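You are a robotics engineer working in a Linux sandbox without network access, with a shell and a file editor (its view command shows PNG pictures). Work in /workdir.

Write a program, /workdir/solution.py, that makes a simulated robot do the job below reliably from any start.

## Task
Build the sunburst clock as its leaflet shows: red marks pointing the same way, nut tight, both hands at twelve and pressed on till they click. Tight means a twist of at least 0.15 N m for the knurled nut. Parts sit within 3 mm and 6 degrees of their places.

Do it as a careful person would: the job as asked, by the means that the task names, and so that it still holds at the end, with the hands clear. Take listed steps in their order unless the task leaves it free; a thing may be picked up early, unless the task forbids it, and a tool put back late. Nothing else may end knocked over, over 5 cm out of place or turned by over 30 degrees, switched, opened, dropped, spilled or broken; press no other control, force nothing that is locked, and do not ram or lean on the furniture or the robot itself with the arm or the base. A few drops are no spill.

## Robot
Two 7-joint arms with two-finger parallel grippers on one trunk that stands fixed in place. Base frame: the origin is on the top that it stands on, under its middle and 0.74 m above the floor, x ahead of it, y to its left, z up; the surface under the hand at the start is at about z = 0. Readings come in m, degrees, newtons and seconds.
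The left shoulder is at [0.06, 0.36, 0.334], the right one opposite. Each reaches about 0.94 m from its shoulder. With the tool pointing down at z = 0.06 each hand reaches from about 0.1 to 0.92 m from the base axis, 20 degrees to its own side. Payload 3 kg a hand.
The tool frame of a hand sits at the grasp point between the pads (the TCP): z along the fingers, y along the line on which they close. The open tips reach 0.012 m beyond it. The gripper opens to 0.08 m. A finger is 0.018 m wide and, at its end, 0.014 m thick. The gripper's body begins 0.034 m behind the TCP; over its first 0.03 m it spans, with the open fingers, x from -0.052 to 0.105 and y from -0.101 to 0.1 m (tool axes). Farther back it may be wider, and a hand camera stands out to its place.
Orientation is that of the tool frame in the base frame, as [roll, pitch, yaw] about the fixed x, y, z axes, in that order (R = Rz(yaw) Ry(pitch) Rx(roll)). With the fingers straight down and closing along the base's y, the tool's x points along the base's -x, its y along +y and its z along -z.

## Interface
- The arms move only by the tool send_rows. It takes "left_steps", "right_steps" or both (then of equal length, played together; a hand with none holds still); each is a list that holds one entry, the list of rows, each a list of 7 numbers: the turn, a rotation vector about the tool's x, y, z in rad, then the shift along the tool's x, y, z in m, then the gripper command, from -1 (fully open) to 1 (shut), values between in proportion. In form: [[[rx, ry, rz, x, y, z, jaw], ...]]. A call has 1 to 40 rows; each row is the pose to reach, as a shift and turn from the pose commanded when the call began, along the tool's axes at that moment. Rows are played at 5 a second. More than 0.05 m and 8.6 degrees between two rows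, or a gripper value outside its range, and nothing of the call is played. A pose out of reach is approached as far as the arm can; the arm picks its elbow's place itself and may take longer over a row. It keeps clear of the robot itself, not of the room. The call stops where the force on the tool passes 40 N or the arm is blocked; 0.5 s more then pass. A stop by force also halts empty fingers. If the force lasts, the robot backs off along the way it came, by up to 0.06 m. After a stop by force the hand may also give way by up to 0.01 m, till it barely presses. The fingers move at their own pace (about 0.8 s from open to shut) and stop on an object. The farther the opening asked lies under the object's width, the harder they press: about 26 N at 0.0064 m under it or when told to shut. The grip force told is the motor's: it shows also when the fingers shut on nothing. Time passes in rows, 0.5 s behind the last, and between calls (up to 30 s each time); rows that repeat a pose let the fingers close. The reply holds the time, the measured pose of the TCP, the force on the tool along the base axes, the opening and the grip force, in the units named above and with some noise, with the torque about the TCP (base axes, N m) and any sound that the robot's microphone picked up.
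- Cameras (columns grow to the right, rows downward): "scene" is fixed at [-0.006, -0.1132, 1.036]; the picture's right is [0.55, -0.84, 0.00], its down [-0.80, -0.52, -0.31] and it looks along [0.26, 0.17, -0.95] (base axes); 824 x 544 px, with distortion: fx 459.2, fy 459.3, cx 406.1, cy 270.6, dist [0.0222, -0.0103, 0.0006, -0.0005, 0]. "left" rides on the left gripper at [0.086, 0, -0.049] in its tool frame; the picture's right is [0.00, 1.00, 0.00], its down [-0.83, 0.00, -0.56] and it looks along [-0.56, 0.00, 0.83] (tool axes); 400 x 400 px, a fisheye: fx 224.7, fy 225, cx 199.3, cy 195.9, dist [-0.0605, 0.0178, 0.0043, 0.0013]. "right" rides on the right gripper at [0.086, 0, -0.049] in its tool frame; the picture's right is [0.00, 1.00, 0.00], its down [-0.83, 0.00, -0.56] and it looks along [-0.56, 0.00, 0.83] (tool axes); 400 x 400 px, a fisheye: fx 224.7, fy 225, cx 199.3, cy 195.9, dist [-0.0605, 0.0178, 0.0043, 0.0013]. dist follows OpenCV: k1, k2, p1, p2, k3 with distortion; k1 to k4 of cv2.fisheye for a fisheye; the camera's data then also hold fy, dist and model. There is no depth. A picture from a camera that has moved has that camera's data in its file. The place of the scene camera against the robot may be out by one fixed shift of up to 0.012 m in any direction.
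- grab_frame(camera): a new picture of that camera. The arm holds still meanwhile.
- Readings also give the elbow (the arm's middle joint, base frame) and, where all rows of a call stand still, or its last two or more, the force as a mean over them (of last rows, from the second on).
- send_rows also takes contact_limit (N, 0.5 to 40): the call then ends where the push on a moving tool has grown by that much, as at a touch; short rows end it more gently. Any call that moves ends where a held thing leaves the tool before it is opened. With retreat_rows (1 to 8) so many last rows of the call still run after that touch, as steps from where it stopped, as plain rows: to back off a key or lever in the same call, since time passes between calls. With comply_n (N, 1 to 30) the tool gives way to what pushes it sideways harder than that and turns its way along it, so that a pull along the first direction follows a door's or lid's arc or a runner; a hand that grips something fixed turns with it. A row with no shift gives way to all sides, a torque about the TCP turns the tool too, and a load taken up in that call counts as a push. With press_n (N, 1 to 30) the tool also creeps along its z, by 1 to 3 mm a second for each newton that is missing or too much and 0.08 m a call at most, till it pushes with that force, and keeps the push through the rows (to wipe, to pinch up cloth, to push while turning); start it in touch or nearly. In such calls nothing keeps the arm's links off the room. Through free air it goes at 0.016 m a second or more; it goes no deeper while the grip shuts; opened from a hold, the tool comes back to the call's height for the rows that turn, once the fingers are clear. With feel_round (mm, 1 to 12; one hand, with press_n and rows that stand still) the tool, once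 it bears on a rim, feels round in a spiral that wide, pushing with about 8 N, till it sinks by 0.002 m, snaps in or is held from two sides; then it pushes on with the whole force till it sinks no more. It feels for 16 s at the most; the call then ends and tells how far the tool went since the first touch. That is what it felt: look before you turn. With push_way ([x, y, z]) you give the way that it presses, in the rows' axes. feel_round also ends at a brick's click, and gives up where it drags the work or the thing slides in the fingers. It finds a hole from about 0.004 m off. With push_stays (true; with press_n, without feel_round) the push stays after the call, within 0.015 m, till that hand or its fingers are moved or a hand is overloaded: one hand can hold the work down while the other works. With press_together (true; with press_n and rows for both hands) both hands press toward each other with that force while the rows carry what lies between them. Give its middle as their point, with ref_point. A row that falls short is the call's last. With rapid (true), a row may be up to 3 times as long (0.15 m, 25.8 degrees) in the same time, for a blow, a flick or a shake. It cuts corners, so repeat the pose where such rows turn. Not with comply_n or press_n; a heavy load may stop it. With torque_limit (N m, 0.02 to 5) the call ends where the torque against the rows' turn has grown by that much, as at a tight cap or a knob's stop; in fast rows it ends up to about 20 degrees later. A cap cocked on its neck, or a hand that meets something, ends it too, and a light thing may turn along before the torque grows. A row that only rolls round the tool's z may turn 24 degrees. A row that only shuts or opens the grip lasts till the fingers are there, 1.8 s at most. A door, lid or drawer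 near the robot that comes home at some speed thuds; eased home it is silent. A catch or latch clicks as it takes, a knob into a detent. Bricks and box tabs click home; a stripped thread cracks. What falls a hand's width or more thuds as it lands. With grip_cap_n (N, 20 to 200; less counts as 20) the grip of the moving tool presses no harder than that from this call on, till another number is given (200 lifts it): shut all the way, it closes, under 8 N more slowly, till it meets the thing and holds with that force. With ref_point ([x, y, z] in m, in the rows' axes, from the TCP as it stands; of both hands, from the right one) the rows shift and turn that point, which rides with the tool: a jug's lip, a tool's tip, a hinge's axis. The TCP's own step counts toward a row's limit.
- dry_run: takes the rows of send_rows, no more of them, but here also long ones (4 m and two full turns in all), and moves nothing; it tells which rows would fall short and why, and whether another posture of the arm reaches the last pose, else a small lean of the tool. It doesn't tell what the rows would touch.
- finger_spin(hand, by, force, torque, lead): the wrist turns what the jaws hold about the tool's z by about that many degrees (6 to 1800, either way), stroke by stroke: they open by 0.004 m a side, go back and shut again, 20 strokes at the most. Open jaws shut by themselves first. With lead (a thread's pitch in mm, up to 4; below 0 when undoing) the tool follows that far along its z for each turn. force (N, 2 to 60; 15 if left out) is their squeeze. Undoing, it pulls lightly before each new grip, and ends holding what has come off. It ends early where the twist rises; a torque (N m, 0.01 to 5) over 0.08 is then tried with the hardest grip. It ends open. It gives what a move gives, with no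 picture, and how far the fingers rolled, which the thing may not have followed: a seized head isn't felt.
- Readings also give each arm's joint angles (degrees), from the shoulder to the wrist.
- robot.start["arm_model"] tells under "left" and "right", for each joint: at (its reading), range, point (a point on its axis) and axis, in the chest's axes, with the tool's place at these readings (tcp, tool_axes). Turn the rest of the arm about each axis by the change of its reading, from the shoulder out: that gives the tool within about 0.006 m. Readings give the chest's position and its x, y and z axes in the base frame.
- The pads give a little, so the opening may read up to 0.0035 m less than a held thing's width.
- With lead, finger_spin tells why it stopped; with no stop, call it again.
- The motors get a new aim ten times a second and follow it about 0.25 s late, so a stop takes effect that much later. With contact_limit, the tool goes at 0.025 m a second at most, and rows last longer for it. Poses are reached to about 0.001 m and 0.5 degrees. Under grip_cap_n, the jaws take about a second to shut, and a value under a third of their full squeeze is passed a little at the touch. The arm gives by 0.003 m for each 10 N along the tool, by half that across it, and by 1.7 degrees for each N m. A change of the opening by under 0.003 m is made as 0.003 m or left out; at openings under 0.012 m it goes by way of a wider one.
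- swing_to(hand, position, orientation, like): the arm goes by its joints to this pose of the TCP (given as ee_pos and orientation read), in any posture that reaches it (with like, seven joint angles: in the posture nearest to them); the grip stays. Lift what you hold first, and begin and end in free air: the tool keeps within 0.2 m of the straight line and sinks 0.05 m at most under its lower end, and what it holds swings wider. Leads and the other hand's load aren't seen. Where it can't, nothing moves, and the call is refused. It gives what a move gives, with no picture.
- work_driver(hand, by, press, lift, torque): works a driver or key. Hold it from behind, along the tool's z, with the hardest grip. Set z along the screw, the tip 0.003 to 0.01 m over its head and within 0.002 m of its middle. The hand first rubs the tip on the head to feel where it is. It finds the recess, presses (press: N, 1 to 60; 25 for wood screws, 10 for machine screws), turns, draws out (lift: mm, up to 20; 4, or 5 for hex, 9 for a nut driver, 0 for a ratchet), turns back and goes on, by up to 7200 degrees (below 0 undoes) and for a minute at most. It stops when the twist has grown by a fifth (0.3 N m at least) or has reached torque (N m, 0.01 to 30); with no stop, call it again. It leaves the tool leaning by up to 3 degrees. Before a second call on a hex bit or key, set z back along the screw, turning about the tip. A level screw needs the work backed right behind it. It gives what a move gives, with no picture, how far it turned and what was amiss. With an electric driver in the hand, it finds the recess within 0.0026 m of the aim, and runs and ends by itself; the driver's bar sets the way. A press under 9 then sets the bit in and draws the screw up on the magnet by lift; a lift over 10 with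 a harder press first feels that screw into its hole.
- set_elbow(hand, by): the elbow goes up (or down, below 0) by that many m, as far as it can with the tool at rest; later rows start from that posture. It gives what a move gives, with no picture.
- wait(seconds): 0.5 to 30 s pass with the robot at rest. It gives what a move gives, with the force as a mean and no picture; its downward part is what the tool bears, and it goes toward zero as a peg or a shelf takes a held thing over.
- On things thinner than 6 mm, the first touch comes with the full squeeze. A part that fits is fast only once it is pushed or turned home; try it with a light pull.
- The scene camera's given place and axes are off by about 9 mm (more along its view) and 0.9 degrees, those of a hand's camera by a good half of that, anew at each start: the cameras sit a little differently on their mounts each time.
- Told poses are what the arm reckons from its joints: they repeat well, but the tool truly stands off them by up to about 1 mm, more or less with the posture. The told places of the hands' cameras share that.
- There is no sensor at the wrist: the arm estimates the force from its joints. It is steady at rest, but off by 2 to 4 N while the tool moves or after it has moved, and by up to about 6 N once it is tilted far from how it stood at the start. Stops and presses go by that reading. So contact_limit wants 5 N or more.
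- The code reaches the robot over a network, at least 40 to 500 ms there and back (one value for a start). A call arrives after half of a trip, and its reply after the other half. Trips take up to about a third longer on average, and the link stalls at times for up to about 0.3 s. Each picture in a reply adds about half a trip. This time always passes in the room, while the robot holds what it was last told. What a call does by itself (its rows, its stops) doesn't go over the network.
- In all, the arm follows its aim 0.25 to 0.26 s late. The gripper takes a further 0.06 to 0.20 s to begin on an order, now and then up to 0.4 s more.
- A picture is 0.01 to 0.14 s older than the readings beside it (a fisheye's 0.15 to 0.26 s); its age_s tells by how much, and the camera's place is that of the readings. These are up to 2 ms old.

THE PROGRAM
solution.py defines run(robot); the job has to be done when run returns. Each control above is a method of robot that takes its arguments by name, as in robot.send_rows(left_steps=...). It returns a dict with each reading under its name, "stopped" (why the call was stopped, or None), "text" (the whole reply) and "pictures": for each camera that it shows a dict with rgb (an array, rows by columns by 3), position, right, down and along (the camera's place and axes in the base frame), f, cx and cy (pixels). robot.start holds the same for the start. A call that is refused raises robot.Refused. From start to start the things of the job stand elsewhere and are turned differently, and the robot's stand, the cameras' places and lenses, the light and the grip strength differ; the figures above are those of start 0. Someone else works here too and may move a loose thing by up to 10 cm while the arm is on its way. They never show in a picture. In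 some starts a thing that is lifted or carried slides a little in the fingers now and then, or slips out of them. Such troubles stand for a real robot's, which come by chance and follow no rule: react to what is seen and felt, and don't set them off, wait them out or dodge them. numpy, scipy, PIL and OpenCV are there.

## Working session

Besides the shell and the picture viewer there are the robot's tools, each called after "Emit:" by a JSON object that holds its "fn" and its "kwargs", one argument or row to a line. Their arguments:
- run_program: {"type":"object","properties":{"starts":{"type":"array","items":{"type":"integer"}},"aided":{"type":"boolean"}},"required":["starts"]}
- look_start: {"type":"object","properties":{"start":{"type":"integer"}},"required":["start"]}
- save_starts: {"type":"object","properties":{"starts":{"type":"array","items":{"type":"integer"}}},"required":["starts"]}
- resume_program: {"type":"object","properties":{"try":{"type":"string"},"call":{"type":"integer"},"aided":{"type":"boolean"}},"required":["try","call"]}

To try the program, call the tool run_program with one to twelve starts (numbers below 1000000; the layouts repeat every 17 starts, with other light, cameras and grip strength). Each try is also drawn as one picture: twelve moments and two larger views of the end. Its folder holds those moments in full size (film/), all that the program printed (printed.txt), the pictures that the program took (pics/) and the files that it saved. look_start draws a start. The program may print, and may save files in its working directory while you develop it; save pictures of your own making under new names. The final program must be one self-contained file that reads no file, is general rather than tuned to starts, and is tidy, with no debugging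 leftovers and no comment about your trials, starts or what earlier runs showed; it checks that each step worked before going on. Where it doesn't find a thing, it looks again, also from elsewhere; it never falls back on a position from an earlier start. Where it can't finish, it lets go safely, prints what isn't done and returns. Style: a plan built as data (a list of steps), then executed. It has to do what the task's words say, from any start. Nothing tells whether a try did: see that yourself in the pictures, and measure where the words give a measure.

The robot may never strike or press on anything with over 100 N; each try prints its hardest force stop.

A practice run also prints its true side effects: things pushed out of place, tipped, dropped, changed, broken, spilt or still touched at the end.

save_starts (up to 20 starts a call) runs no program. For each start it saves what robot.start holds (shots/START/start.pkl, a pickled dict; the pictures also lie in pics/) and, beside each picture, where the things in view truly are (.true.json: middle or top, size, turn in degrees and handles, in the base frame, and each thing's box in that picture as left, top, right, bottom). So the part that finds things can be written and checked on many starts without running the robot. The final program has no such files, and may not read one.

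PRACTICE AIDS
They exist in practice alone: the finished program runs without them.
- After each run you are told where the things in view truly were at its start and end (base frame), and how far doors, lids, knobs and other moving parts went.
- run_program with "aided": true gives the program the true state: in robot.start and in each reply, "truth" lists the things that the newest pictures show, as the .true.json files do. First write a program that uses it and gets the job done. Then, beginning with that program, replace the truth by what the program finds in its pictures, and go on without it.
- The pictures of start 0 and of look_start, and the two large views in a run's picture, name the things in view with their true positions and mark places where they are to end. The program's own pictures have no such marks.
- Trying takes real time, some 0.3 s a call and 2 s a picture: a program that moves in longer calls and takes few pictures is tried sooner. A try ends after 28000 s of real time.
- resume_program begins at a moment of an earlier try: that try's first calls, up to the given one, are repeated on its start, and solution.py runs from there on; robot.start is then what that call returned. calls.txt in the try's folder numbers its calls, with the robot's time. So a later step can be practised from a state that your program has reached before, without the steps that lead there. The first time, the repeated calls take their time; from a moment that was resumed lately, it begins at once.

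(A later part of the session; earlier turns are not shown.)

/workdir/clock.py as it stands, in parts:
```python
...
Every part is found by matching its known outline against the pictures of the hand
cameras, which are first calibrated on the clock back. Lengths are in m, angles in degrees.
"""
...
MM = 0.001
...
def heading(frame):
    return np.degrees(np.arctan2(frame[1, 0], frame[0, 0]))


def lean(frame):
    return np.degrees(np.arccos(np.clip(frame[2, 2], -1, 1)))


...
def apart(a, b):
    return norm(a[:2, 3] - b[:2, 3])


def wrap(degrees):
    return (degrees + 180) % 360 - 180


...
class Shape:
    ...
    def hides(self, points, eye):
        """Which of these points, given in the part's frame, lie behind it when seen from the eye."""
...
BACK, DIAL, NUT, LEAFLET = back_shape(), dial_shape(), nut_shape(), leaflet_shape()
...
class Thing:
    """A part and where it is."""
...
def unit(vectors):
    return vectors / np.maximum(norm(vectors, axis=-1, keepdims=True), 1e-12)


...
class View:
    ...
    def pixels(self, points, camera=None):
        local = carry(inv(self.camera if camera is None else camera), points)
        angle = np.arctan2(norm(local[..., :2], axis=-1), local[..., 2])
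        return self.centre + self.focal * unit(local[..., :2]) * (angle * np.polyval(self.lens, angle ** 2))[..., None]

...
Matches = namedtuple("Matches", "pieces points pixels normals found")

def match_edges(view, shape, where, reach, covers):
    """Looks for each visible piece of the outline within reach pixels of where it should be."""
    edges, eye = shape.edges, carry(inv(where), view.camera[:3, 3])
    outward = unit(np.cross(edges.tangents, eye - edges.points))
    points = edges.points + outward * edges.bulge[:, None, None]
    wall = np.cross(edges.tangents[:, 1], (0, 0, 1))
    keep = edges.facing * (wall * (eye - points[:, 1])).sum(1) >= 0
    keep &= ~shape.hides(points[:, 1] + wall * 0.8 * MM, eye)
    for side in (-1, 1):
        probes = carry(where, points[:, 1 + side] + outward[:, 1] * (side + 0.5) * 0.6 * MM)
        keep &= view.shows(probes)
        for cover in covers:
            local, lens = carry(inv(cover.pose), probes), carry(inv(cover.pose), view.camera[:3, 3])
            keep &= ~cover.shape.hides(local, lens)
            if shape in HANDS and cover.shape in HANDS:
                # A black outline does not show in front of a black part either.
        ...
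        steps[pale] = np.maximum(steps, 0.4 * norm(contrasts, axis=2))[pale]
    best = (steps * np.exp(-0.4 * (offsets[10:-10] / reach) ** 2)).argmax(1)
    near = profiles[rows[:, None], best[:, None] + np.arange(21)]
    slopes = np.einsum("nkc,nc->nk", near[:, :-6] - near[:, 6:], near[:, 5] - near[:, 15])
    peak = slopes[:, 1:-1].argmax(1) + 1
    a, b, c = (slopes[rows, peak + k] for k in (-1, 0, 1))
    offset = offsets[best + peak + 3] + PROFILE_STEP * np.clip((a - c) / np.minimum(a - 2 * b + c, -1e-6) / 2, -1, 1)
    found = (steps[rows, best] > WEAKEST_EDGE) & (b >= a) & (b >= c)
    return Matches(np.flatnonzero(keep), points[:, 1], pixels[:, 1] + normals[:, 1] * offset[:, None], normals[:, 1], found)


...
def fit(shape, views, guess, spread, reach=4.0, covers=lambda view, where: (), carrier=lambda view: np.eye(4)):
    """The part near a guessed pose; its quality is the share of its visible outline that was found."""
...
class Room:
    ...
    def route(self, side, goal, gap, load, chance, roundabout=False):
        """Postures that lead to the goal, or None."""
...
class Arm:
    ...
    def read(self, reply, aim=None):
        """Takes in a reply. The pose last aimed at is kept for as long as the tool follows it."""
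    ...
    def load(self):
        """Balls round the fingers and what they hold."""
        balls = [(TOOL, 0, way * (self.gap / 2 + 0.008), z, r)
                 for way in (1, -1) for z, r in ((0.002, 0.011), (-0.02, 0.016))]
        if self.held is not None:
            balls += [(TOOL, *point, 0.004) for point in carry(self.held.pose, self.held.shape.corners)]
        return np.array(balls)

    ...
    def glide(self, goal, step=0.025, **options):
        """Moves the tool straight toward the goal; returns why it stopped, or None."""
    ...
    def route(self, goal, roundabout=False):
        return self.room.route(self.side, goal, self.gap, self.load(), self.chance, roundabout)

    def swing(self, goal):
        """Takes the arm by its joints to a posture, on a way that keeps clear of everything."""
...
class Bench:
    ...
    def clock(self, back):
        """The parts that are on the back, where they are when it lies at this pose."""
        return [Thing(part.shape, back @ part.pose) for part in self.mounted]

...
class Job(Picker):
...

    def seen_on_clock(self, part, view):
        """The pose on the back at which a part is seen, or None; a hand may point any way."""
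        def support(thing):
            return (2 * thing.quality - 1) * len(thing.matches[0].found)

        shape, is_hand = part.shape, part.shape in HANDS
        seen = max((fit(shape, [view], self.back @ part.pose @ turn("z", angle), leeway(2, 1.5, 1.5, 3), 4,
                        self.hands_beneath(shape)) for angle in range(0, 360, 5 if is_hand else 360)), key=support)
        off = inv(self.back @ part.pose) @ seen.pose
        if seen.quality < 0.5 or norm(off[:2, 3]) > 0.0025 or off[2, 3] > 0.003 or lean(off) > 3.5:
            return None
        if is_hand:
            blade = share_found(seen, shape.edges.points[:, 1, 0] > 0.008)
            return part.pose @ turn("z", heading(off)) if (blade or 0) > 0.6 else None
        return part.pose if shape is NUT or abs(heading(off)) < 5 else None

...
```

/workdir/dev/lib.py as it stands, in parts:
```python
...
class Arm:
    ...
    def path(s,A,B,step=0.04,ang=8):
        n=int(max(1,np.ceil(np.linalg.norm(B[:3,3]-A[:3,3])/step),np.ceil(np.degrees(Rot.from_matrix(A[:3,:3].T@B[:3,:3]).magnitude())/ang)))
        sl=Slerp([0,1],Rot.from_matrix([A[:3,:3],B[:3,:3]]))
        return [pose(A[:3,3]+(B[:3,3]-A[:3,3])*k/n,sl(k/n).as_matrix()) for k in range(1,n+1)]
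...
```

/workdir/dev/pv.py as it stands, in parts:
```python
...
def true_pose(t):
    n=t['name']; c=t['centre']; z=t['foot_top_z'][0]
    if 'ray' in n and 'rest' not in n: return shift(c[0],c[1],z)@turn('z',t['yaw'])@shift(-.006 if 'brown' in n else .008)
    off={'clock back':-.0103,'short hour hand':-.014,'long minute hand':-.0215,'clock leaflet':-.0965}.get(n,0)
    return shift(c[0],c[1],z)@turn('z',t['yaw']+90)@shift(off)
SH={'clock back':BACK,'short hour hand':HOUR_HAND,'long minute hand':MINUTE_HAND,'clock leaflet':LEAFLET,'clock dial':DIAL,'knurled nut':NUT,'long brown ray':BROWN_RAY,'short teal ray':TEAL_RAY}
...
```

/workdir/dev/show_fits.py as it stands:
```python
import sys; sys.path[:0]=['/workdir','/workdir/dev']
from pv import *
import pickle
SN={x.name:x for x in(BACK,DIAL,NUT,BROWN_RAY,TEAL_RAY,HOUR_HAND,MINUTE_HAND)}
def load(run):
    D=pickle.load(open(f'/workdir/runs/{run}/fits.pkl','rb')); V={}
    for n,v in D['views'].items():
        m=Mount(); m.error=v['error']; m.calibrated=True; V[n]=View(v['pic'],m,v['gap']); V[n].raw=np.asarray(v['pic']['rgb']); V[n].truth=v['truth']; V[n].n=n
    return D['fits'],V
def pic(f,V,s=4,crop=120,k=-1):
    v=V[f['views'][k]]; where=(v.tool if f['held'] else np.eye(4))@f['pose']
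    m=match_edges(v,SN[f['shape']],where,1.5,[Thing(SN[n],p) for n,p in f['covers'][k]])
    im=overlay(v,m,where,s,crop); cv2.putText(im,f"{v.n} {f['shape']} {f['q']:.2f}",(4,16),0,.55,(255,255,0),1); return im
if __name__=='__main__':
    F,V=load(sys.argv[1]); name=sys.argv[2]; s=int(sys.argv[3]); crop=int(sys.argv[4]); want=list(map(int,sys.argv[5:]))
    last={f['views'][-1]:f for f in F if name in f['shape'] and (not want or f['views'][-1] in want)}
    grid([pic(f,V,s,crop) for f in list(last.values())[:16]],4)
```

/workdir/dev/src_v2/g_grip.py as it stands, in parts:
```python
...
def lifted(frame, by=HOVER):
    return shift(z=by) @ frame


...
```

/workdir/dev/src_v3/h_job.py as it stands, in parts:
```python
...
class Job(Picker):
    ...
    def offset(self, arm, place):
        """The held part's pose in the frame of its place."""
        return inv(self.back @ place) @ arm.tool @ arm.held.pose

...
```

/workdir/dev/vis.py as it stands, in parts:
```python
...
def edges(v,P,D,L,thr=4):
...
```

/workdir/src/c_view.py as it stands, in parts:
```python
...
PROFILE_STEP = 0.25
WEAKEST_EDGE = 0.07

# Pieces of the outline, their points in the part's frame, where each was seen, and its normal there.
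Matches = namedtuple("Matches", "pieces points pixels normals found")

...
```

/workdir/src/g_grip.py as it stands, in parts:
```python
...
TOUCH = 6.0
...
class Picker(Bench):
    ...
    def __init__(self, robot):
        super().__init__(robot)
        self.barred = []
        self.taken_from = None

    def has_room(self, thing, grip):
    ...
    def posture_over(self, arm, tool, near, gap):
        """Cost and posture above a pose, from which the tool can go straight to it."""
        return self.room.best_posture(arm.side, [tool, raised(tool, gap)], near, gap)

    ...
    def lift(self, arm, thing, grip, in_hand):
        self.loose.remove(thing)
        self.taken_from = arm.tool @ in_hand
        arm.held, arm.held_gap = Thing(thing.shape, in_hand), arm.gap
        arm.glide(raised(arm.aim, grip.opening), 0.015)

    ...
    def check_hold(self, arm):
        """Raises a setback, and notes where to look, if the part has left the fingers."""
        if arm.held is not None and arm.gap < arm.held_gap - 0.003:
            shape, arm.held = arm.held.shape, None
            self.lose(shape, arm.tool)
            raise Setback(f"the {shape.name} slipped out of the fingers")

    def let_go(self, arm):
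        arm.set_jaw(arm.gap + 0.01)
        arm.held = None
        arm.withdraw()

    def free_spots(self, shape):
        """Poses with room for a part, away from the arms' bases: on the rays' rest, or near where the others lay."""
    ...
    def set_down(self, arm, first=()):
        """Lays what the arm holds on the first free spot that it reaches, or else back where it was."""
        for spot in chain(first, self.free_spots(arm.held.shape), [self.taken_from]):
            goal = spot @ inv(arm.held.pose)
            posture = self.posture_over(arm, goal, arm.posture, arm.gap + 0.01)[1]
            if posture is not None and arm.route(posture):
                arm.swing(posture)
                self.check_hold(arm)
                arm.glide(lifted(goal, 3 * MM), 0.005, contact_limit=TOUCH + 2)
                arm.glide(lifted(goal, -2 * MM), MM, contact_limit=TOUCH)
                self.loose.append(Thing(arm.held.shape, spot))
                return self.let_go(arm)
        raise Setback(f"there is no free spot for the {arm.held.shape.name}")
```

View /workdir/dev/v.png

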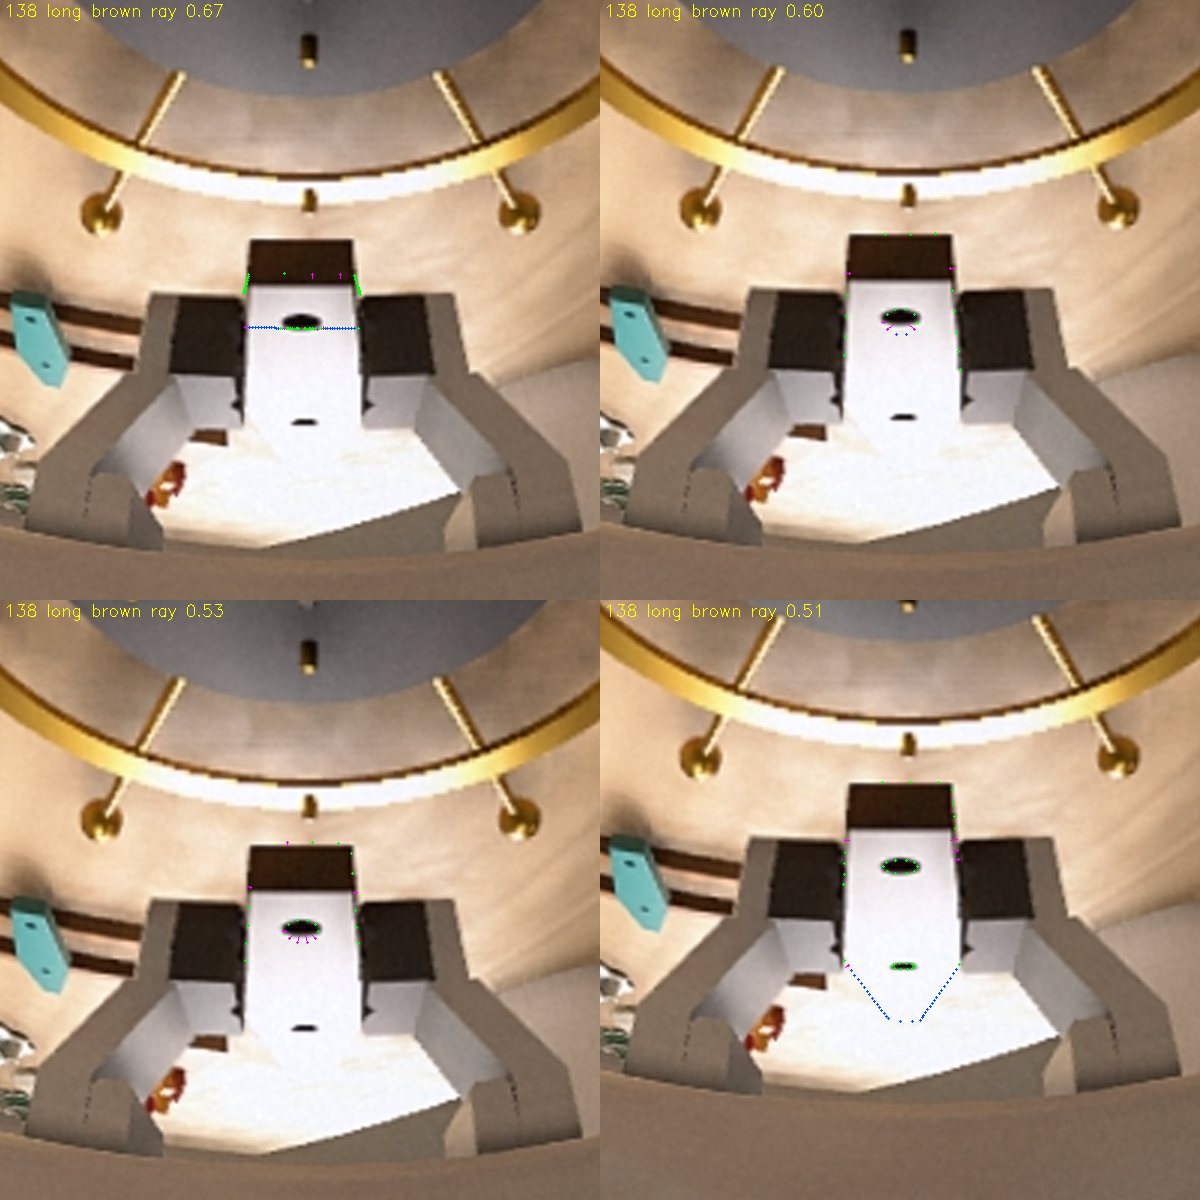

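```bash
cd /workdir && cat > dev/t21.py <<'E'
import sys; sys.path[:0]=['/workdir','/workdir/dev']
from show_fits import *
import clock,inspect,collections,random
src=inspect.getsource(clock.match_edges)
def variant(endon,wash):
    s=src.replace("    keep &= ~shape.hides(points[:, 1] + wall","    keep &= norm(np.cross(edges.tangents[:, 1], unit(eye - points[:, 1])), axis=1) > %g\n    keep &= ~shape.hides(points[:, 1] + wall"%endon)
    s=s.replace("    return Matches(np.flatnonzero(keep), points[:, 1], pixels[:, 1] + normals[:, 1] * offset[:, None], normals[:, 1], found)",
     "    clear = found | (profiles.min((1, 2)) < %g)\n    return Matches(*(a[clear] for a in (np.flatnonzero(keep), points[:, 1], pixels[:, 1] + normals[:, 1] * offset[:, None], normals[:, 1], found)))"%wash)
    ns=dict(vars(clock)); exec(s,ns); return ns['match_edges']
VAR={'now':variant(-1,999),'wash200':variant(-1,200),'wash180':variant(-1,180),'both':variant(.22,190)}
NAMES={v.name:k for k,v in SH.items()}
rows=[]; random.seed(0)
for run in sys.argv[2:]:
    F,V=load(run)
    for f in F:
        if f['who'] in('seen_on_clock',) and 'hand' in f['shape'] and f['q']<.7: continue
        if f['shape']=='clock back' and random.random()<.85: continue
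        if f['shape']=='leaflet': continue
        if f['who']=='seek' and random.random()<.5: continue
        vs=[V[n] for n in f['views']]; v=vs[-1]; shape=SN[f['shape']]
        T=[true_pose(t) for w in vs for t in w.truth or [] if t['name']==NAMES[f['shape']]]
        where=(v.tool if f['held'] else np.eye(4))@f['pose']
        e=min([(apart(where,t)*1e3+(0 if shape is NUT else abs(wrap(heading(where)-heading(t)))*.7)) for t in T],default=99)
        label='true' if e<5.5 and lean(where)<4 else 'false' if e>12 or lean(where)>10 else None
        if not label: continue
        cov=dict(zip(f['views'],f['covers'])); out=[]
        for name,m in VAR.items():
            clock.match_edges=m
            t=clock.fit(shape,vs,f['guess'],f['spread'],f['reach'],lambda w,p:[Thing(SN[n],q) for n,q in cov[w.n]],(lambda w:w.tool) if f['held'] else (lambda w:np.eye(4)))
            out.append((t.quality,norm((t.pose-f['pose'])[:3,3])*1e3))
        rows.append((run,f['shape'],f['who'],label,f['views'][-1],np.array(out)))
pickle.dump((list(VAR),rows),open(sys.argv[1],'wb'))
E
cat > dev/t21b.py <<'E'
import pickle,collections,numpy as np
np.set_printoptions(precision=2,suppress=True,linewidth=200)
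rows=[]
for p in('a','b'):
    VAR,r=pickle.load(open(f'/workdir/dev/t21{p}.pkl','rb')); rows+=r
G=collections.defaultdict(list)
for r in rows: G[r[1],'seek' if r[2]=='seek' else 'held' if r[2]=='fit_held' else 'near',r[3]].append(r[5])
print(VAR)
for k in sorted(G):
    a=np.array(G[k]); p=(0,5,50) if k[2]=='true' else (100,95,50)
    print(k,len(a),*[np.percentile(a[:,i,0],p) for i in range(len(VAR))],'shift',np.percentile(a[:,1:,1],95,axis=0) if k[2]=='true' else '')
E
(OMP_NUM_THREADS=1 python3 dev/t21.py dev/t21a.pkl 049_start27 049_start23 049_start24 049_start26 048_start18 &
OMP_NUM_THREADS=1 python3 dev/t21.py dev/t21b.pkl 049_start29 049_start32 048_start21 048_start28 048_start23; wait); python3 dev/t21b.py
```

```text
['now', 'wash200', 'wash180', 'both']
('clock back', 'near', 'true') 87 [0.55 0.77 0.86] [0.55 0.77 0.86] [0.55 0.77 0.86] [0.55 0.77 0.86] shift [0.02 0.02 0.02]
('dial', 'held', 'true') 17 [0.88 0.88 0.93] [0.88 0.88 0.93] [0.88 0.88 0.93] [0.88 0.88 0.93] shift [0. 0. 0.]
('dial', 'near', 'true') 48 [0.91 0.92 0.95] [0.91 0.92 0.95] [0.91 0.92 0.95] [0.91 0.92 0.95] shift [0. 0. 0.]
('dial', 'seek', 'true') 5 [0.7  0.71 0.81] [0.7  0.71 0.81] [0.7  0.71 0.81] [0.7  0.71 0.81] shift [0. 0. 0.]
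('hour hand', 'held', 'false') 11 [0.47 0.46 0.37] [0.47 0.46 0.37] [0.47 0.46 0.37] [0.47 0.45 0.37] shift 
('hour hand', 'held', 'true') 37 [0.6  0.7  0.87] [0.6  0.7  0.87] [0.6  0.7  0.87] [0.6  0.7  0.87] shift [0. 0. 0.]
('hour hand', 'near', 'false') 40 [0.74 0.54 0.37] [0.74 0.54 0.37] [0.74 0.54 0.37] [0.74 0.54 0.37] shift 
('hour hand', 'near', 'true') 120 [0.7  0.73 0.82] [0.7  0.73 0.82] [0.7  0.73 0.82] [0.7  0.73 0.82] shift [0. 0. 0.]
('hour hand', 'seek', 'false') 4 [0.51 0.5  0.47] [0.51 0.5  0.47] [0.51 0.5  0.47] [0.51 0.5  0.47] shift 
('hour hand', 'seek', 'true') 5 [0.71 0.72 0.78] [0.71 0.72 0.78] [0.71 0.72 0.78] [0.71 0.72 0.78] shift [0. 0. 0.]
('long brown ray', 'held', 'false') 31 [0.67 0.58 0.34] [0.88 0.6  0.36] [0.88 0.6  0.36] [0.67 0.6  0.35] shift 
('long brown ray', 'held', 'true') 83 [0.45 0.47 0.9 ] [0.46 0.71 0.9 ] [0.46 0.71 0.9 ] [0.46 0.71 0.9 ] shift [0.22 0.22 0.22]
('long brown ray', 'near', 'false') 96 [0.49 0.45 0.34] [0.49 0.45 0.34] [0.49 0.45 0.34] [0.63 0.45 0.34] shift 
('long brown ray', 'near', 'true') 383 [0.5  0.59 0.76] [0.5  0.61 0.77] [0.5  0.62 0.79] [0.5  0.62 0.78] shift [0.57 0.57 0.56]
('long brown ray', 'seek', 'false') 5 [0.57 0.57 0.5 ] [0.57 0.57 0.5 ] [0.57 0.57 0.5 ] [0.57 0.57 0.5 ] shift 
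('long brown ray', 'seek', 'true') 15 [0.65 0.67 0.77] [0.65 0.67 0.77] [0.65 0.67 0.77] [0.65 0.67 0.77] shift [0.09 0.09 0.09]
('minute hand', 'held', 'false') 28 [0.94 0.92 0.59] [0.94 0.92 0.59] [0.94 0.92 0.59] [0.94 0.92 0.57] shift 
('minute hand', 'held', 'true') 39 [0.43 0.76 0.88] [0.43 0.76 0.88] [0.43 0.76 0.88] [0.43 0.76 0.88] shift [0. 0. 0.]
('minute hand', 'near', 'false') 76 [1.   0.86 0.41] [1.   0.86 0.41] [1.   0.86 0.41] [1.   0.86 0.41] shift 
('minute hand', 'near', 'true') 99 [0.46 0.74 0.93] [0.46 0.74 0.93] [0.46 0.74 0.93] [0.46 0.74 0.93] shift [0. 0. 0.]
('minute hand', 'seek', 'false') 6 [0.59 0.57 0.5 ] [0.59 0.57 0.5 ] [0.59 0.57 0.5 ] [0.59 0.57 0.5 ] shift 
('minute hand', 'seek', 'true') 8 [0.57 0.61 0.78] [0.57 0.61 0.78] [0.57 0.61 0.78] [0.57 0.61 0.78] shift [0. 0. 0.]
('nut', 'held', 'true') 23 [0.66 0.75 0.84] [0.66 0.75 0.84] [0.66 0.75 0.84] [0.66 0.75 0.84] shift [0. 0. 0.]
('nut', 'near', 'true') 411 [0.03 0.09 0.81] [0.03 0.09 0.81] [0.03 0.09 0.81] [0.03 0.09 0.81] shift [0. 0. 0.]
('nut', 'seek', 'true') 7 [0.78 0.78 0.82] [0.78 0.78 0.82] [0.78 0.78 0.82] [0.78 0.78 0.82] shift [0. 0. 0.]
('short teal ray', 'held', 'false') 32 [0.46 0.44 0.29] [0.46 0.44 0.29] [0.46 0.44 0.29] [0.46 0.42 0.28] shift 
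('short teal ray', 'held', 'true') 74 [0.38 0.68 0.96] [0.38 0.68 0.96] [0.38 0.68 0.96] [0.38 0.68 0.96] shift [1.12 1.12 1.12]
('short teal ray', 'near', 'false') 24 [0.29 0.29 0.25] [0.29 0.29 0.25] [0.29 0.29 0.25] [0.29 0.29 0.25] shift 
('short teal ray', 'near', 'true') 261 [0.72 0.8  0.93] [0.72 0.8  0.93] [0.72 0.8  0.93] [0.72 0.8  0.93] shift [0. 0. 0.]
('short teal ray', 'seek', 'false') 8 [0.56 0.55 0.49] [0.56 0.55 0.49] [0.56 0.55 0.49] [0.56 0.55 0.49] shift 
('short teal ray', 'seek', 'true') 13 [0.72 0.72 0.79] [0.72 0.72 0.79] [0.72 0.72 0.79] [0.72 0.72 0.79] shift [0.02 0.02 0.02]
```

```bash
cd /workdir && cat > dev/t22.py <<'E'
import re,glob,collections
for p in sorted(glob.glob('/workdir/runs/0[345]*/log.txt')):
    G=collections.OrderedDict()
    for l in open(p):
        m=re.match(r'\s+fit#(\d+) fit_held (.*) q=(\S+) n=(\d+) d=\[(.*)\] at=\[(.*)\]',l)
        if m: G.setdefault(m[1],[]).append((m[2],float(m[3]),int(m[4]),m[5],m[6]))
    for n,g in G.items():
        if len(g)>1:
            top=sorted(list(enumerate(g))[1:],key=lambda x:-x[1][1])[:3]
            print(p.split('/')[-2],n,g[0][0],'first',g[0][1:3],'|',*[(k,x[1],x[2]) for k,x in top])
E
python3 dev/t22.py
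```

```text
034_start5 42 long brown ray first (0.6, 84) | (1, 0.6, 84) (3, 0.6, 84) (5, 0.6, 84)
036_start17 474 minute hand first (0.57, 68) | (3, 0.72, 68) (1, 0.68, 68) (5, 0.68, 68)
036_start18 212 short teal ray first (0.92, 71) | (1, 0.94, 70) (2, 0.94, 70) (3, 0.94, 70)
036_start18 335 nut first (0.18, 33) | (22, 0.88, 33) (16, 0.85, 33) (17, 0.85, 33)
036_start18 510 hour hand first (0.37, 54) | (4, 0.91, 53) (16, 0.9, 52) (17, 0.9, 52)
036_start18 591 minute hand first (0.34, 68) | (11, 0.75, 67) (10, 0.69, 67) (3, 0.68, 68)
036_start21 68 long brown ray first (0.86, 85) | (1, 0.91, 85) (2, 0.91, 85) (3, 0.91, 85)
036_start22 157 long brown ray first (0.58, 83) | (3, 0.59, 83) (5, 0.59, 83) (1, 0.58, 83)
042_start17 237 minute hand first (0.6, 67) | (3, 0.65, 68) (5, 0.63, 68) (20, 0.63, 68)
042_start17 245 minute hand first (0.59, 68) | (3, 0.65, 68) (5, 0.65, 68) (20, 0.63, 68)
042_start17 253 minute hand first (0.6, 67) | (5, 0.63, 67) (12, 0.63, 67) (1, 0.61, 67)
042_start17 261 minute hand first (0.58, 67) | (3, 0.66, 68) (12, 0.64, 67) (1, 0.6, 67)
042_start17 269 minute hand first (0.52, 67) | (3, 0.6, 68) (12, 0.59, 68) (20, 0.57, 67)
042_start18 27 hour hand first (0.35, 54) | (1, 0.93, 54) (4, 0.93, 54) (6, 0.93, 54)
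042_start18 81 hour hand first (0.51, 51) | (10, 0.84, 51) (4, 0.83, 52) (6, 0.83, 53)
048_start18 72 long brown ray first (0.64, 84) | (12, 0.73, 85) (1, 0.72, 85) (3, 0.72, 85)
048_start21 218 short teal ray first (0.94, 72) | (3, 1.0, 71) (5, 1.0, 72) (20, 1.0, 72)
049_start26 225 short teal ray first (0.49, 72) | (2, 0.96, 72) (3, 0.96, 73) (19, 0.96, 72)
049_start26 488 hour hand first (0.38, 53) | (5, 0.89, 54) (18, 0.89, 54) (1, 0.87, 54)
049_start26 536 minute hand first (0.41, 54) | (16, 0.92, 24) (17, 0.88, 34) (23, 0.87, 23)
049_start27 138 long brown ray first (0.45, 71) | (14, 0.67, 90) (8, 0.6, 24) (9, 0.53, 24)
049_start29 138 long brown ray first (0.94, 85) | (12, 0.97, 86) (3, 0.96, 85) (20, 0.96, 85)
049_start29 246 short teal ray first (0.99, 72) | (1, 1.0, 72) (4, 1.0, 72) (20, 1.0, 72)
049_start32 492 minute hand first (0.43, 54) | (4, 0.9, 39) (1, 0.88, 40) (5, 0.88, 40)
```

```bash
cd /workdir && grep -n "fit#536\|fit#53[0-9]\|fit#54[0-9]\| #5[3-9][0-9]\|offset" runs/049_start26/log.txt | awk -F: '$1>400' | cut -c1-210 | head -70; grep "fit#492" runs/049_start32/log.txt | cut -c1-200 | head -12
```

```text
417:   fit#531 take minute hand q=0.96 n=56 d=[ 0.59  0.01  0.   -0.01 -0.15  0.13] at=[ 237.46 -237.02    0.15]
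418:   fit#536 fit_held minute hand q=0.41 n=54 d=[-0.19  0.19  0.    0.04  0.03  0.37] at=[ 0.02  0.   13.56]
419:   fit#536 fit_held minute hand q=0.46 n=52 d=[-1.12  0.29  0.49  0.45  1.65  5.55] at=[ 0.96  0.1  13.07]
420:   fit#536 fit_held minute hand q=0.19 n=52 d=[ 0.19  1.33  1.64 -0.1  -2.12  0.13] at=[-5.36  1.15  7.94]
421:   fit#536 fit_held minute hand q=0.43 n=54 d=[-3.69  0.03  2.62 -0.29  3.37  5.14] at=[-1.48 -0.15 14.94]
422:   fit#536 fit_held minute hand q=0.64 n=44 d=[-1.75  0.41 -3.07  1.09  1.64  6.99] at=[ 1.59  0.2  12.63]
423:   fit#536 fit_held minute hand q=0.48 n=54 d=[-0.34  0.12  3.86 -0.27  2.52  4.75] at=[ 0.16 -0.05 13.71]
424:   fit#536 fit_held minute hand q=0.57 n=46 d=[ 2.19  0.46 -2.38  1.18  2.17  6.79] at=[ 2.65  0.26 11.96]
425:   fit#536 fit_held minute hand q=0.27 n=49 d=[0.15 0.82 1.35 1.73 4.28 5.22] at=[ 4.68  0.63 16.22]
426:   fit#536 fit_held minute hand q=0.19 n=64 d=[-1.06  0.17 -0.05  0.41  2.34 -3.75] at=[-2.22 -0.03 13.24]
427:   fit#536 fit_held minute hand q=0.19 n=62 d=[-0.55  0.4  -0.3  -0.47  0.9  -0.48] at=[-2.03  0.2  13.52]
428:   fit#536 fit_held minute hand q=0.31 n=59 d=[-1.97  0.25  1.83  0.17  4.77  1.51] at=[ 0.7   0.06 12.08]
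429:   fit#536 fit_held minute hand q=0.38 n=52 d=[-1.85  0.57  1.38  2.    3.01  5.8 ] at=[ 1.08  0.38 12.38]
430:   fit#536 fit_held minute hand q=0.54 n=46 d=[-0.22  0.09 -0.36 -0.24  1.51  6.18] at=[ 0.88 -0.1  13.87]
431:   fit#536 fit_held minute hand q=0.47 n=40 d=[-1.42 -0.46 -0.1  -2.05 -0.72 -3.79] at=[ 2.76 -0.65 13.1 ]
432:   fit#536 fit_held minute hand q=0.56 n=25 d=[-0.3  -0.07 -0.67 -0.74 -3.03 -0.01] at=[ 2.66 -0.27 13.65]
433:   fit#536 fit_held minute hand q=0.33 n=24 d=[-0.36 -1.3  -1.1  -2.28  0.6   0.02] at=[ 3.7  -1.5  13.54]
434:   fit#536 fit_held minute hand q=0.92 n=24 d=[-0.94  0.83  0.62  1.13  0.31 -0.  ] at=[ 1.    0.14 12.95]
435:   fit#536 fit_held minute hand q=0.88 n=34 d=[-0.96  0.67  0.66  0.49 -0.91 -9.48] at=[ 0.92  0.12 12.91]
436:   fit#536 fit_held minute hand q=0.86 n=35 d=[-1.03  0.59  0.66  0.75 -0.67 -1.82] at=[ 0.94  0.15 12.91]
437:   fit#536 fit_held minute hand q=0.86 n=35 d=[-1.12  0.5   0.65  1.04 -0.1   5.82] at=[ 0.98  0.17 12.92]
438:   fit#536 fit_held minute hand q=0.64 n=36 d=[-1.06  0.05  0.53 -0.4   0.83 -5.14] at=[ 0.9  -0.02 13.03]
439:   fit#536 fit_held minute hand q=0.81 n=27 d=[-1.41 -0.04  0.73  0.26  1.37 -7.55] at=[ 1.25  0.12 12.83]
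440:   fit#536 fit_held minute hand q=0.85 n=26 d=[-1.23 -0.11  0.69  0.41  0.94 -2.85] at=[ 1.1   0.15 12.88]
441:   fit#536 fit_held minute hand q=0.87 n=23 d=[-1.04 -0.35  0.67 -0.24  0.14  0.  ] at=[ 1.03  0.   12.9 ]
442:   fit#536 see_back clock back q=0.88 n=302 d=[ 0.21  0.04 -0.55 -0.    0.1   0.11] at=[255.91 110.12  -0.12]
443:   fit#539 fit_held minute hand q=0.92 n=24 d=[ 0.02 -0.08  0.    0.02  0.03  0.  ] at=[ 0.93  0.08 12.95]
444:   fit#539 see_back clock back q=0.86 n=293 d=[-0.32 -0.11  0.23  0.1   0.08  0.13] at=[255.59 110.01   0.11]
445: #540 lower l {'contact_limit': 8.0} z=72.7 F=[-0.3, 0.8, -0.2] T=-0.02 gap=0.0111/27.0 
446:   fit#542 fit_held minute hand q=0.92 n=24 d=[ 0.01 -0.    0.   -0.03 -0.01  0.  ] at=[ 0.93  0.08 12.95]
447:   fit#542 see_back clock back q=0.81 n=246 d=[ 0.24 -0.01  0.51 -0.1  -0.07 -0.17] at=[255.83 109.99   0.62]
448: #549 lower l {'contact_limit': 6.0} z=63.6 F=[-0.8, 2.0, 0.9] T=0.12 gap=0.0111/26.3 ['stopped in row 10 (left hand): the force on the tool changed by as much as was asked; the commanded pose now l']
449:   offset [ 0.03 -0.2   0.37  0.06 -0.03 -0.48]
452:   offset [ 0.02 -0.29  0.65  0.24  0.42 -0.38]
463: #560 stand_on_axis l {'contact_limit': 8.0} z=81.4 F=[0.8, -0.1, 0.7] T=0.13 gap=0.0241/0.2 
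464: #561 turn_to_twelve l {'contact_limit': 7.0} z=65.2 F=[1.4, 0.8, 0.0] T=0.05 gap=0.0241/0.1 
465: #568 turn_to_twelve l {'torque_limit': 0.3} z=65.6 F=[0.2, -0.6, 0.2] T=0.05 gap=0.0107/26.5 
475: #580 stand_on_axis r {'contact_limit': 8.0} z=84.3 F=[-0.6, -0.7, 0.0] T=0.13 gap=0.0056/0.0 
476: #588 click_home r {'contact_limit': 6.0} z=71.3 F=[0.9, -1.0, 1.2] T=0.02 gap=0.0056/0.1 ['stopped in row 11 (right hand): the force on the tool changed by as much as was asked; the commanded pose now ']
477: #589 click_home r {'press_n': 18} z=70.2 F=[-3.6, -5.2, 18.2] T=0.08 gap=0.0056/0.3 ['heard: snap']
   fit#492 fit_held minute hand q=0.43 n=54 d=[-0.02  0.06 -0.    0.08  0.11  4.4 ] at=[-0.67  0.4  14.15]
   fit#492 fit_held minute hand q=0.88 n=40 d=[ 1.42 -0.26 -1.11 -0.67  0.54  8.68] at=[-2.11  0.08 15.26]
   fit#492 fit_held minute hand q=0.31 n=29 d=[ 0.44  3.06  0.79 -0.14  4.17  8.85] at=[-6.13  3.39  9.37]
   fit#492 fit_held minute hand q=0.85 n=41 d=[-1.78 -0.44  1.6  -1.31  0.04  8.92] at=[-3.9  -0.1  16.54]
   fit#492 fit_held minute hand q=0.90 n=39 d=[ 0.13 -0.07 -4.13  0.22  0.87  8.51] at=[-0.81  0.26 14.27]
   fit#492 fit_held minute hand q=0.88 n=40 d=[ 2.05 -0.32  2.43 -0.83  0.45  8.68] at=[-2.74  0.02 15.72]
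   fit#492 fit_held minute hand q=0.76 n=38 d=[ 2.46  0.46 -2.14  2.69  2.09  7.51] at=[ 1.86  0.79 12.29]
   fit#492 fit_held minute hand q=0.39 n=46 d=[-1.84  2.61 -0.99 -2.32 -4.98  1.12] at=[ 6.16  2.95 19.14]
   fit#492 fit_held minute hand q=0.30 n=43 d=[-1.32  0.11 -0.17  0.79  3.41  9.24] at=[-2.81  0.44 13.69]
   fit#492 fit_held minute hand q=0.42 n=40 d=[-0.37  0.01 -1.11  0.81  0.32 12.31] at=[-3.24  0.34 14.51]
   fit#492 fit_held minute hand q=0.42 n=38 d=[ 0.41 -0.19 -1.57  0.7   1.82 12.15] at=[-3.18  0.14 15.11]
   fit#492 fit_held minute hand q=0.87 n=38 d=[ 0.52 -0.27 -1.39 -0.45  7.77  9.18] at=[-2.24  0.07 15.29]
```

```bash
cd /workdir && python3 - <<'E'
p='src/c_view.py'; s=open(p).read()
old='''    keep &= ~shape.hides(points[:, 1] + wall'''
new='''    keep &= norm(np.cross(edges.tangents[:, 1], unit(eye - points[:, 1])), axis=1) > END_ON
    keep &= ~shape.hides(points[:, 1] + wall'''
assert old in s; s=s.replace(old,new)
old='''    return Matches(np.flatnonzero(keep), points[:, 1], pixels[:, 1] + normals[:, 1] * offset[:, None], normals[:, 1], found)
'''
new='''    matches = (np.flatnonzero(keep), points[:, 1], pixels[:, 1] + normals[:, 1] * offset[:, None], normals[:, 1], found)
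    telling = found | (profiles.min((1, 2)) < WASHED_OUT)
    return Matches(*(column[telling] for column in matches))
'''
assert old in s; s=s.replace(old,new)
old='''WEAKEST_EDGE = 0.07
'''
new='''WEAKEST_EDGE = 0.07
# A piece of outline does not count if it is seen end on (sine of the angle), or if all round it is white.
END_ON, WASHED_OUT = 0.22, 190
'''
s=s.replace(old,new)
open(p,'w').write(s)

p='src/g_grip.py'; s=open(p).read()
old='''        self.taken_from = None
'''
new='''        self.taken_from = self.taken_as = None
'''
assert old in s; s=s.replace(old,new)
old='''        self.taken_from = arm.tool @ in_hand
'''
new='''        self.taken_from, self.taken_as = arm.tool @ in_hand, in_hand
'''
assert old in s; s=s.replace(old,new)
old='''        for spot in chain(first, self.free_spots(arm.held.shape), [self.taken_from]):
            goal = spot @ inv(arm.held.pose)
            posture = self.posture_over(arm, goal, arm.posture, arm.gap + 0.01)[1]
            if posture is not None and arm.route(posture):
                arm.swing(posture)
                self.check_hold(arm)
                arm.glide(lifted(goal, 3 * MM), 0.005, contact_limit=TOUCH + 2)
                arm.glide(lifted(goal, -2 * MM), MM, contact_limit=TOUCH)
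                self.loose.append(Thing(arm.held.shape, spot))
                return self.let_go(arm)
'''
new='''        for in_hand in (arm.held.pose, self.taken_as):
            for spot in chain(first, self.free_spots(arm.held.shape), [self.taken_from]):
                goal = spot @ inv(in_hand)
                posture = self.posture_over(arm, goal, arm.posture, arm.gap + 0.01)[1]
                if posture is not None and arm.route(posture):
                    arm.swing(posture)
                    self.check_hold(arm)
                    arm.glide(lifted(goal, 3 * MM), 0.005, contact_limit=TOUCH + 2)
                    arm.glide(lifted(goal, -2 * MM), MM, contact_limit=TOUCH)
                    self.loose.append(Thing(arm.held.shape, spot))
                    return self.let_go(arm)
'''
assert old in s; s=s.replace(old,new)
open(p,'w').write(s)
E
bash dev/build.sh; python3 -c "import clock"; sed -n 380,400p runs/049_start26/log.txt | cut -c1-330; grep -n "509" runs/049_start26/calls.txt | head -3; grep -h click_home runs/04[89]_*/log.txt | grep press_n | cut -c1-150
```

```text
   fit#497 see_back clock back q=0.80 n=205 d=[-0.07 -0.16  0.23 -0.    0.08  0.  ] at=[255.51 110.05   0.66]
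   offset [-0.14  0.63 -0.08  1.08  0.    0.49]
   fit#501 see_back clock back q=0.82 n=246 d=[ 0.29  0.06 -0.11 -0.02 -0.07 -0.01] at=[255.8  110.1    0.55]
   fit#501 seen_on_clock hour hand q=0.82 n=56 d=[-0.42  0.36 -0.51  0.98 -0.4   1.04] at=[255.34 110.48  40.34]
   fit#501 seen_on_clock hour hand q=0.82 n=56 d=[-0.44  0.39 -0.5   0.91 -0.24 -3.88] at=[255.28 110.47  40.35]
   fit#501 seen_on_clock hour hand q=0.82 n=56 d=[-0.48  0.42 -0.54  0.84 -0.08 -8.75] at=[255.21 110.45  40.3 ]
   fit#501 seen_on_clock hour hand q=0.80 n=56 d=[-0.38  0.35 -0.44  0.95 -0.62 10.77] at=[255.45 110.53  40.41]
   fit#501 seen_on_clock hour hand q=0.82 n=56 d=[-0.46  0.36 -0.52  0.9  -0.46  5.88] at=[255.33 110.53  40.32]
   on clock hour hand 1.0 [('clock bac', [0.266, 0.11, 0.028], -91.0, 0), ('short hou', [0.269, 0.11, 0.045], -90.0, 0), ('long minu', [0.222, -0.252, 0.005], 134.0, 0)]
   fit#505 see_back clock back q=0.83 n=309 d=[-0.09  0.12 -0.81 -0.02  0.05  0.03] at=[255.72 110.23  -0.26]
 #506 stand_on_axis l {'contact_limit': 8.0} z=76.6 F=[0.4, 0.5, -0.7] T=0.0 gap=0.0063/0.0 
 #508 click_home l {'contact_limit': 6.0} z=61.6 F=[0.5, 0.4, 1.3] T=-0.06 gap=0.0063/0.0 ['stopped in row 11 (left hand): the force on the tool changed by as much as was asked; the commanded pose now l']
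 #509 click_home l {'press_n': 18} z=60.8 F=[-1.5, 1.4, 5.2] T=0.1 gap=0.0059/0.0 ['heard: snap', 'stopped in row 2 (left hand): the force on the tool passed its limit at 40 N (the readings are from after the ']
   fit#513 see_back clock back q=0.84 n=261 d=[-0.02 -0.15  0.68  0.02 -0.07 -0.01] at=[255.7  110.08   0.43]
   fit#513 seen_on_clock hour hand q=0.79 n=56 d=[-0.49  0.06 -0.51  0.14 -0.57  0.14] at=[255.14 110.15  38.91]
   fit#513 seen_on_clock hour hand q=0.79 n=56 d=[-0.56  0.1  -0.57  0.09 -0.51 -4.79] at=[255.07 110.15  38.85]
   fit#513 seen_on_clock hour hand q=0.79 n=56 d=[-0.52  0.12 -0.56 -0.09 -0.54 -9.73] at=[255.1  110.12  38.86]
   fit#513 seen_on_clock hour hand q=0.79 n=56 d=[-0.48  0.02 -0.48  0.34 -0.6  10.04] at=[255.16 110.2   38.94]
   fit#513 seen_on_clock hour hand q=0.79 n=56 d=[-0.5   0.05 -0.5   0.25 -0.52  5.08] at=[255.13 110.18  38.92]
   on clock hour hand 1.2 [('clock bac', [0.266, 0.109, 0.028], -91.0, 0), ('short hou', [0.27, 0.11, 0.044], -90.0, 0), ('long minu', [0.222, -0.252, 0.005], 134.0, 0)]
== 11 minute hand at twelve call 513 t=761.9 real=1384
509:509 770.2 s swing_to
 #542 click_home l {'press_n': 18} z=60.7 F=[-2.2, 3.5, 18.3] T=0.18 gap=0.0066/0.2 ['heard: snap']
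 #644 click_home r {'press_n': 18} z=70.0 F=[-1.1, -6.3, 17.8] T=-0.08 gap=0.0051/0.7 ['heard: snap']
 #510 click_home r {'press_n': 18} z=60.7 F=[-4.1, -7.1, 16.9] T=0.08 gap=0.0061/0.6 ['heard: snap']
 #577 click_home r {'press_n': 18} z=70.1 F=[-5.3, -8.8, 17.4] T=-0.06 gap=0.006/0.2 ['heard: snap']
 #501 click_home l {'press_n': 18} z=60.6 F=[-3.3, 4.5, 19.1] T=0.01 gap=0.0059/0.1 ['heard: snap']
 #469 click_home l {'press_n': 18} z=61.0 F=[-4.8, 4.5, 19.9] T=-0.05 gap=0.0056/0.0 ['heard: snap']
 #511 click_home l {'press_n': 18} z=60.5 F=[-4.9, 5.9, 18.9] T=0.04 gap=0.0067/0.2 ['heard: snap']
 #567 click_home l {'press_n': 18} z=70.1 F=[-3.3, 3.4, 19.0] T=0.12 gap=0.0064/0.0 ['heard: snap']
 #509 click_home l {'press_n': 18} z=60.8 F=[-1.5, 1.4, 5.2] T=0.1 gap=0.0059/0.0 ['heard: snap', 'stopped in row 2 (left hand): the force on the tool
 #589 click_home r {'press_n': 18} z=70.2 F=[-3.6, -5.2, 18.2] T=0.08 gap=0.0056/0.3 ['heard: snap']
 #582 click_home l {'press_n': 18} z=61.4 F=[-2.4, 4.1, 17.3] T=0.13 gap=0.0052/0.0 
 #583 click_home l {'press_n': 24} z=60.7 F=[-3.0, 9.4, 24.7] T=0.08 gap=0.0052/0.0 ['heard: snap']
 #732 click_home l {'press_n': 18} z=71.0 F=[-2.1, 6.9, 17.2] T=0.3 gap=0.0061/0.6 
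 #733 click_home l {'press_n': 24} z=70.0 F=[-3.4, 11.1, 25.3] T=0.25 gap=0.0061/0.5 ['heard: snap']
 #462 click_home l {'press_n': 18} z=60.8 F=[-3.4, 2.9, 16.0] T=0.14 gap=0.0059/0.1 ['heard: snap']
 #520 click_home l {'press_n': 18} z=70.4 F=[0.4, 5.5, 17.5] T=0.09 gap=0.0057/0.0 ['heard: snap']
```

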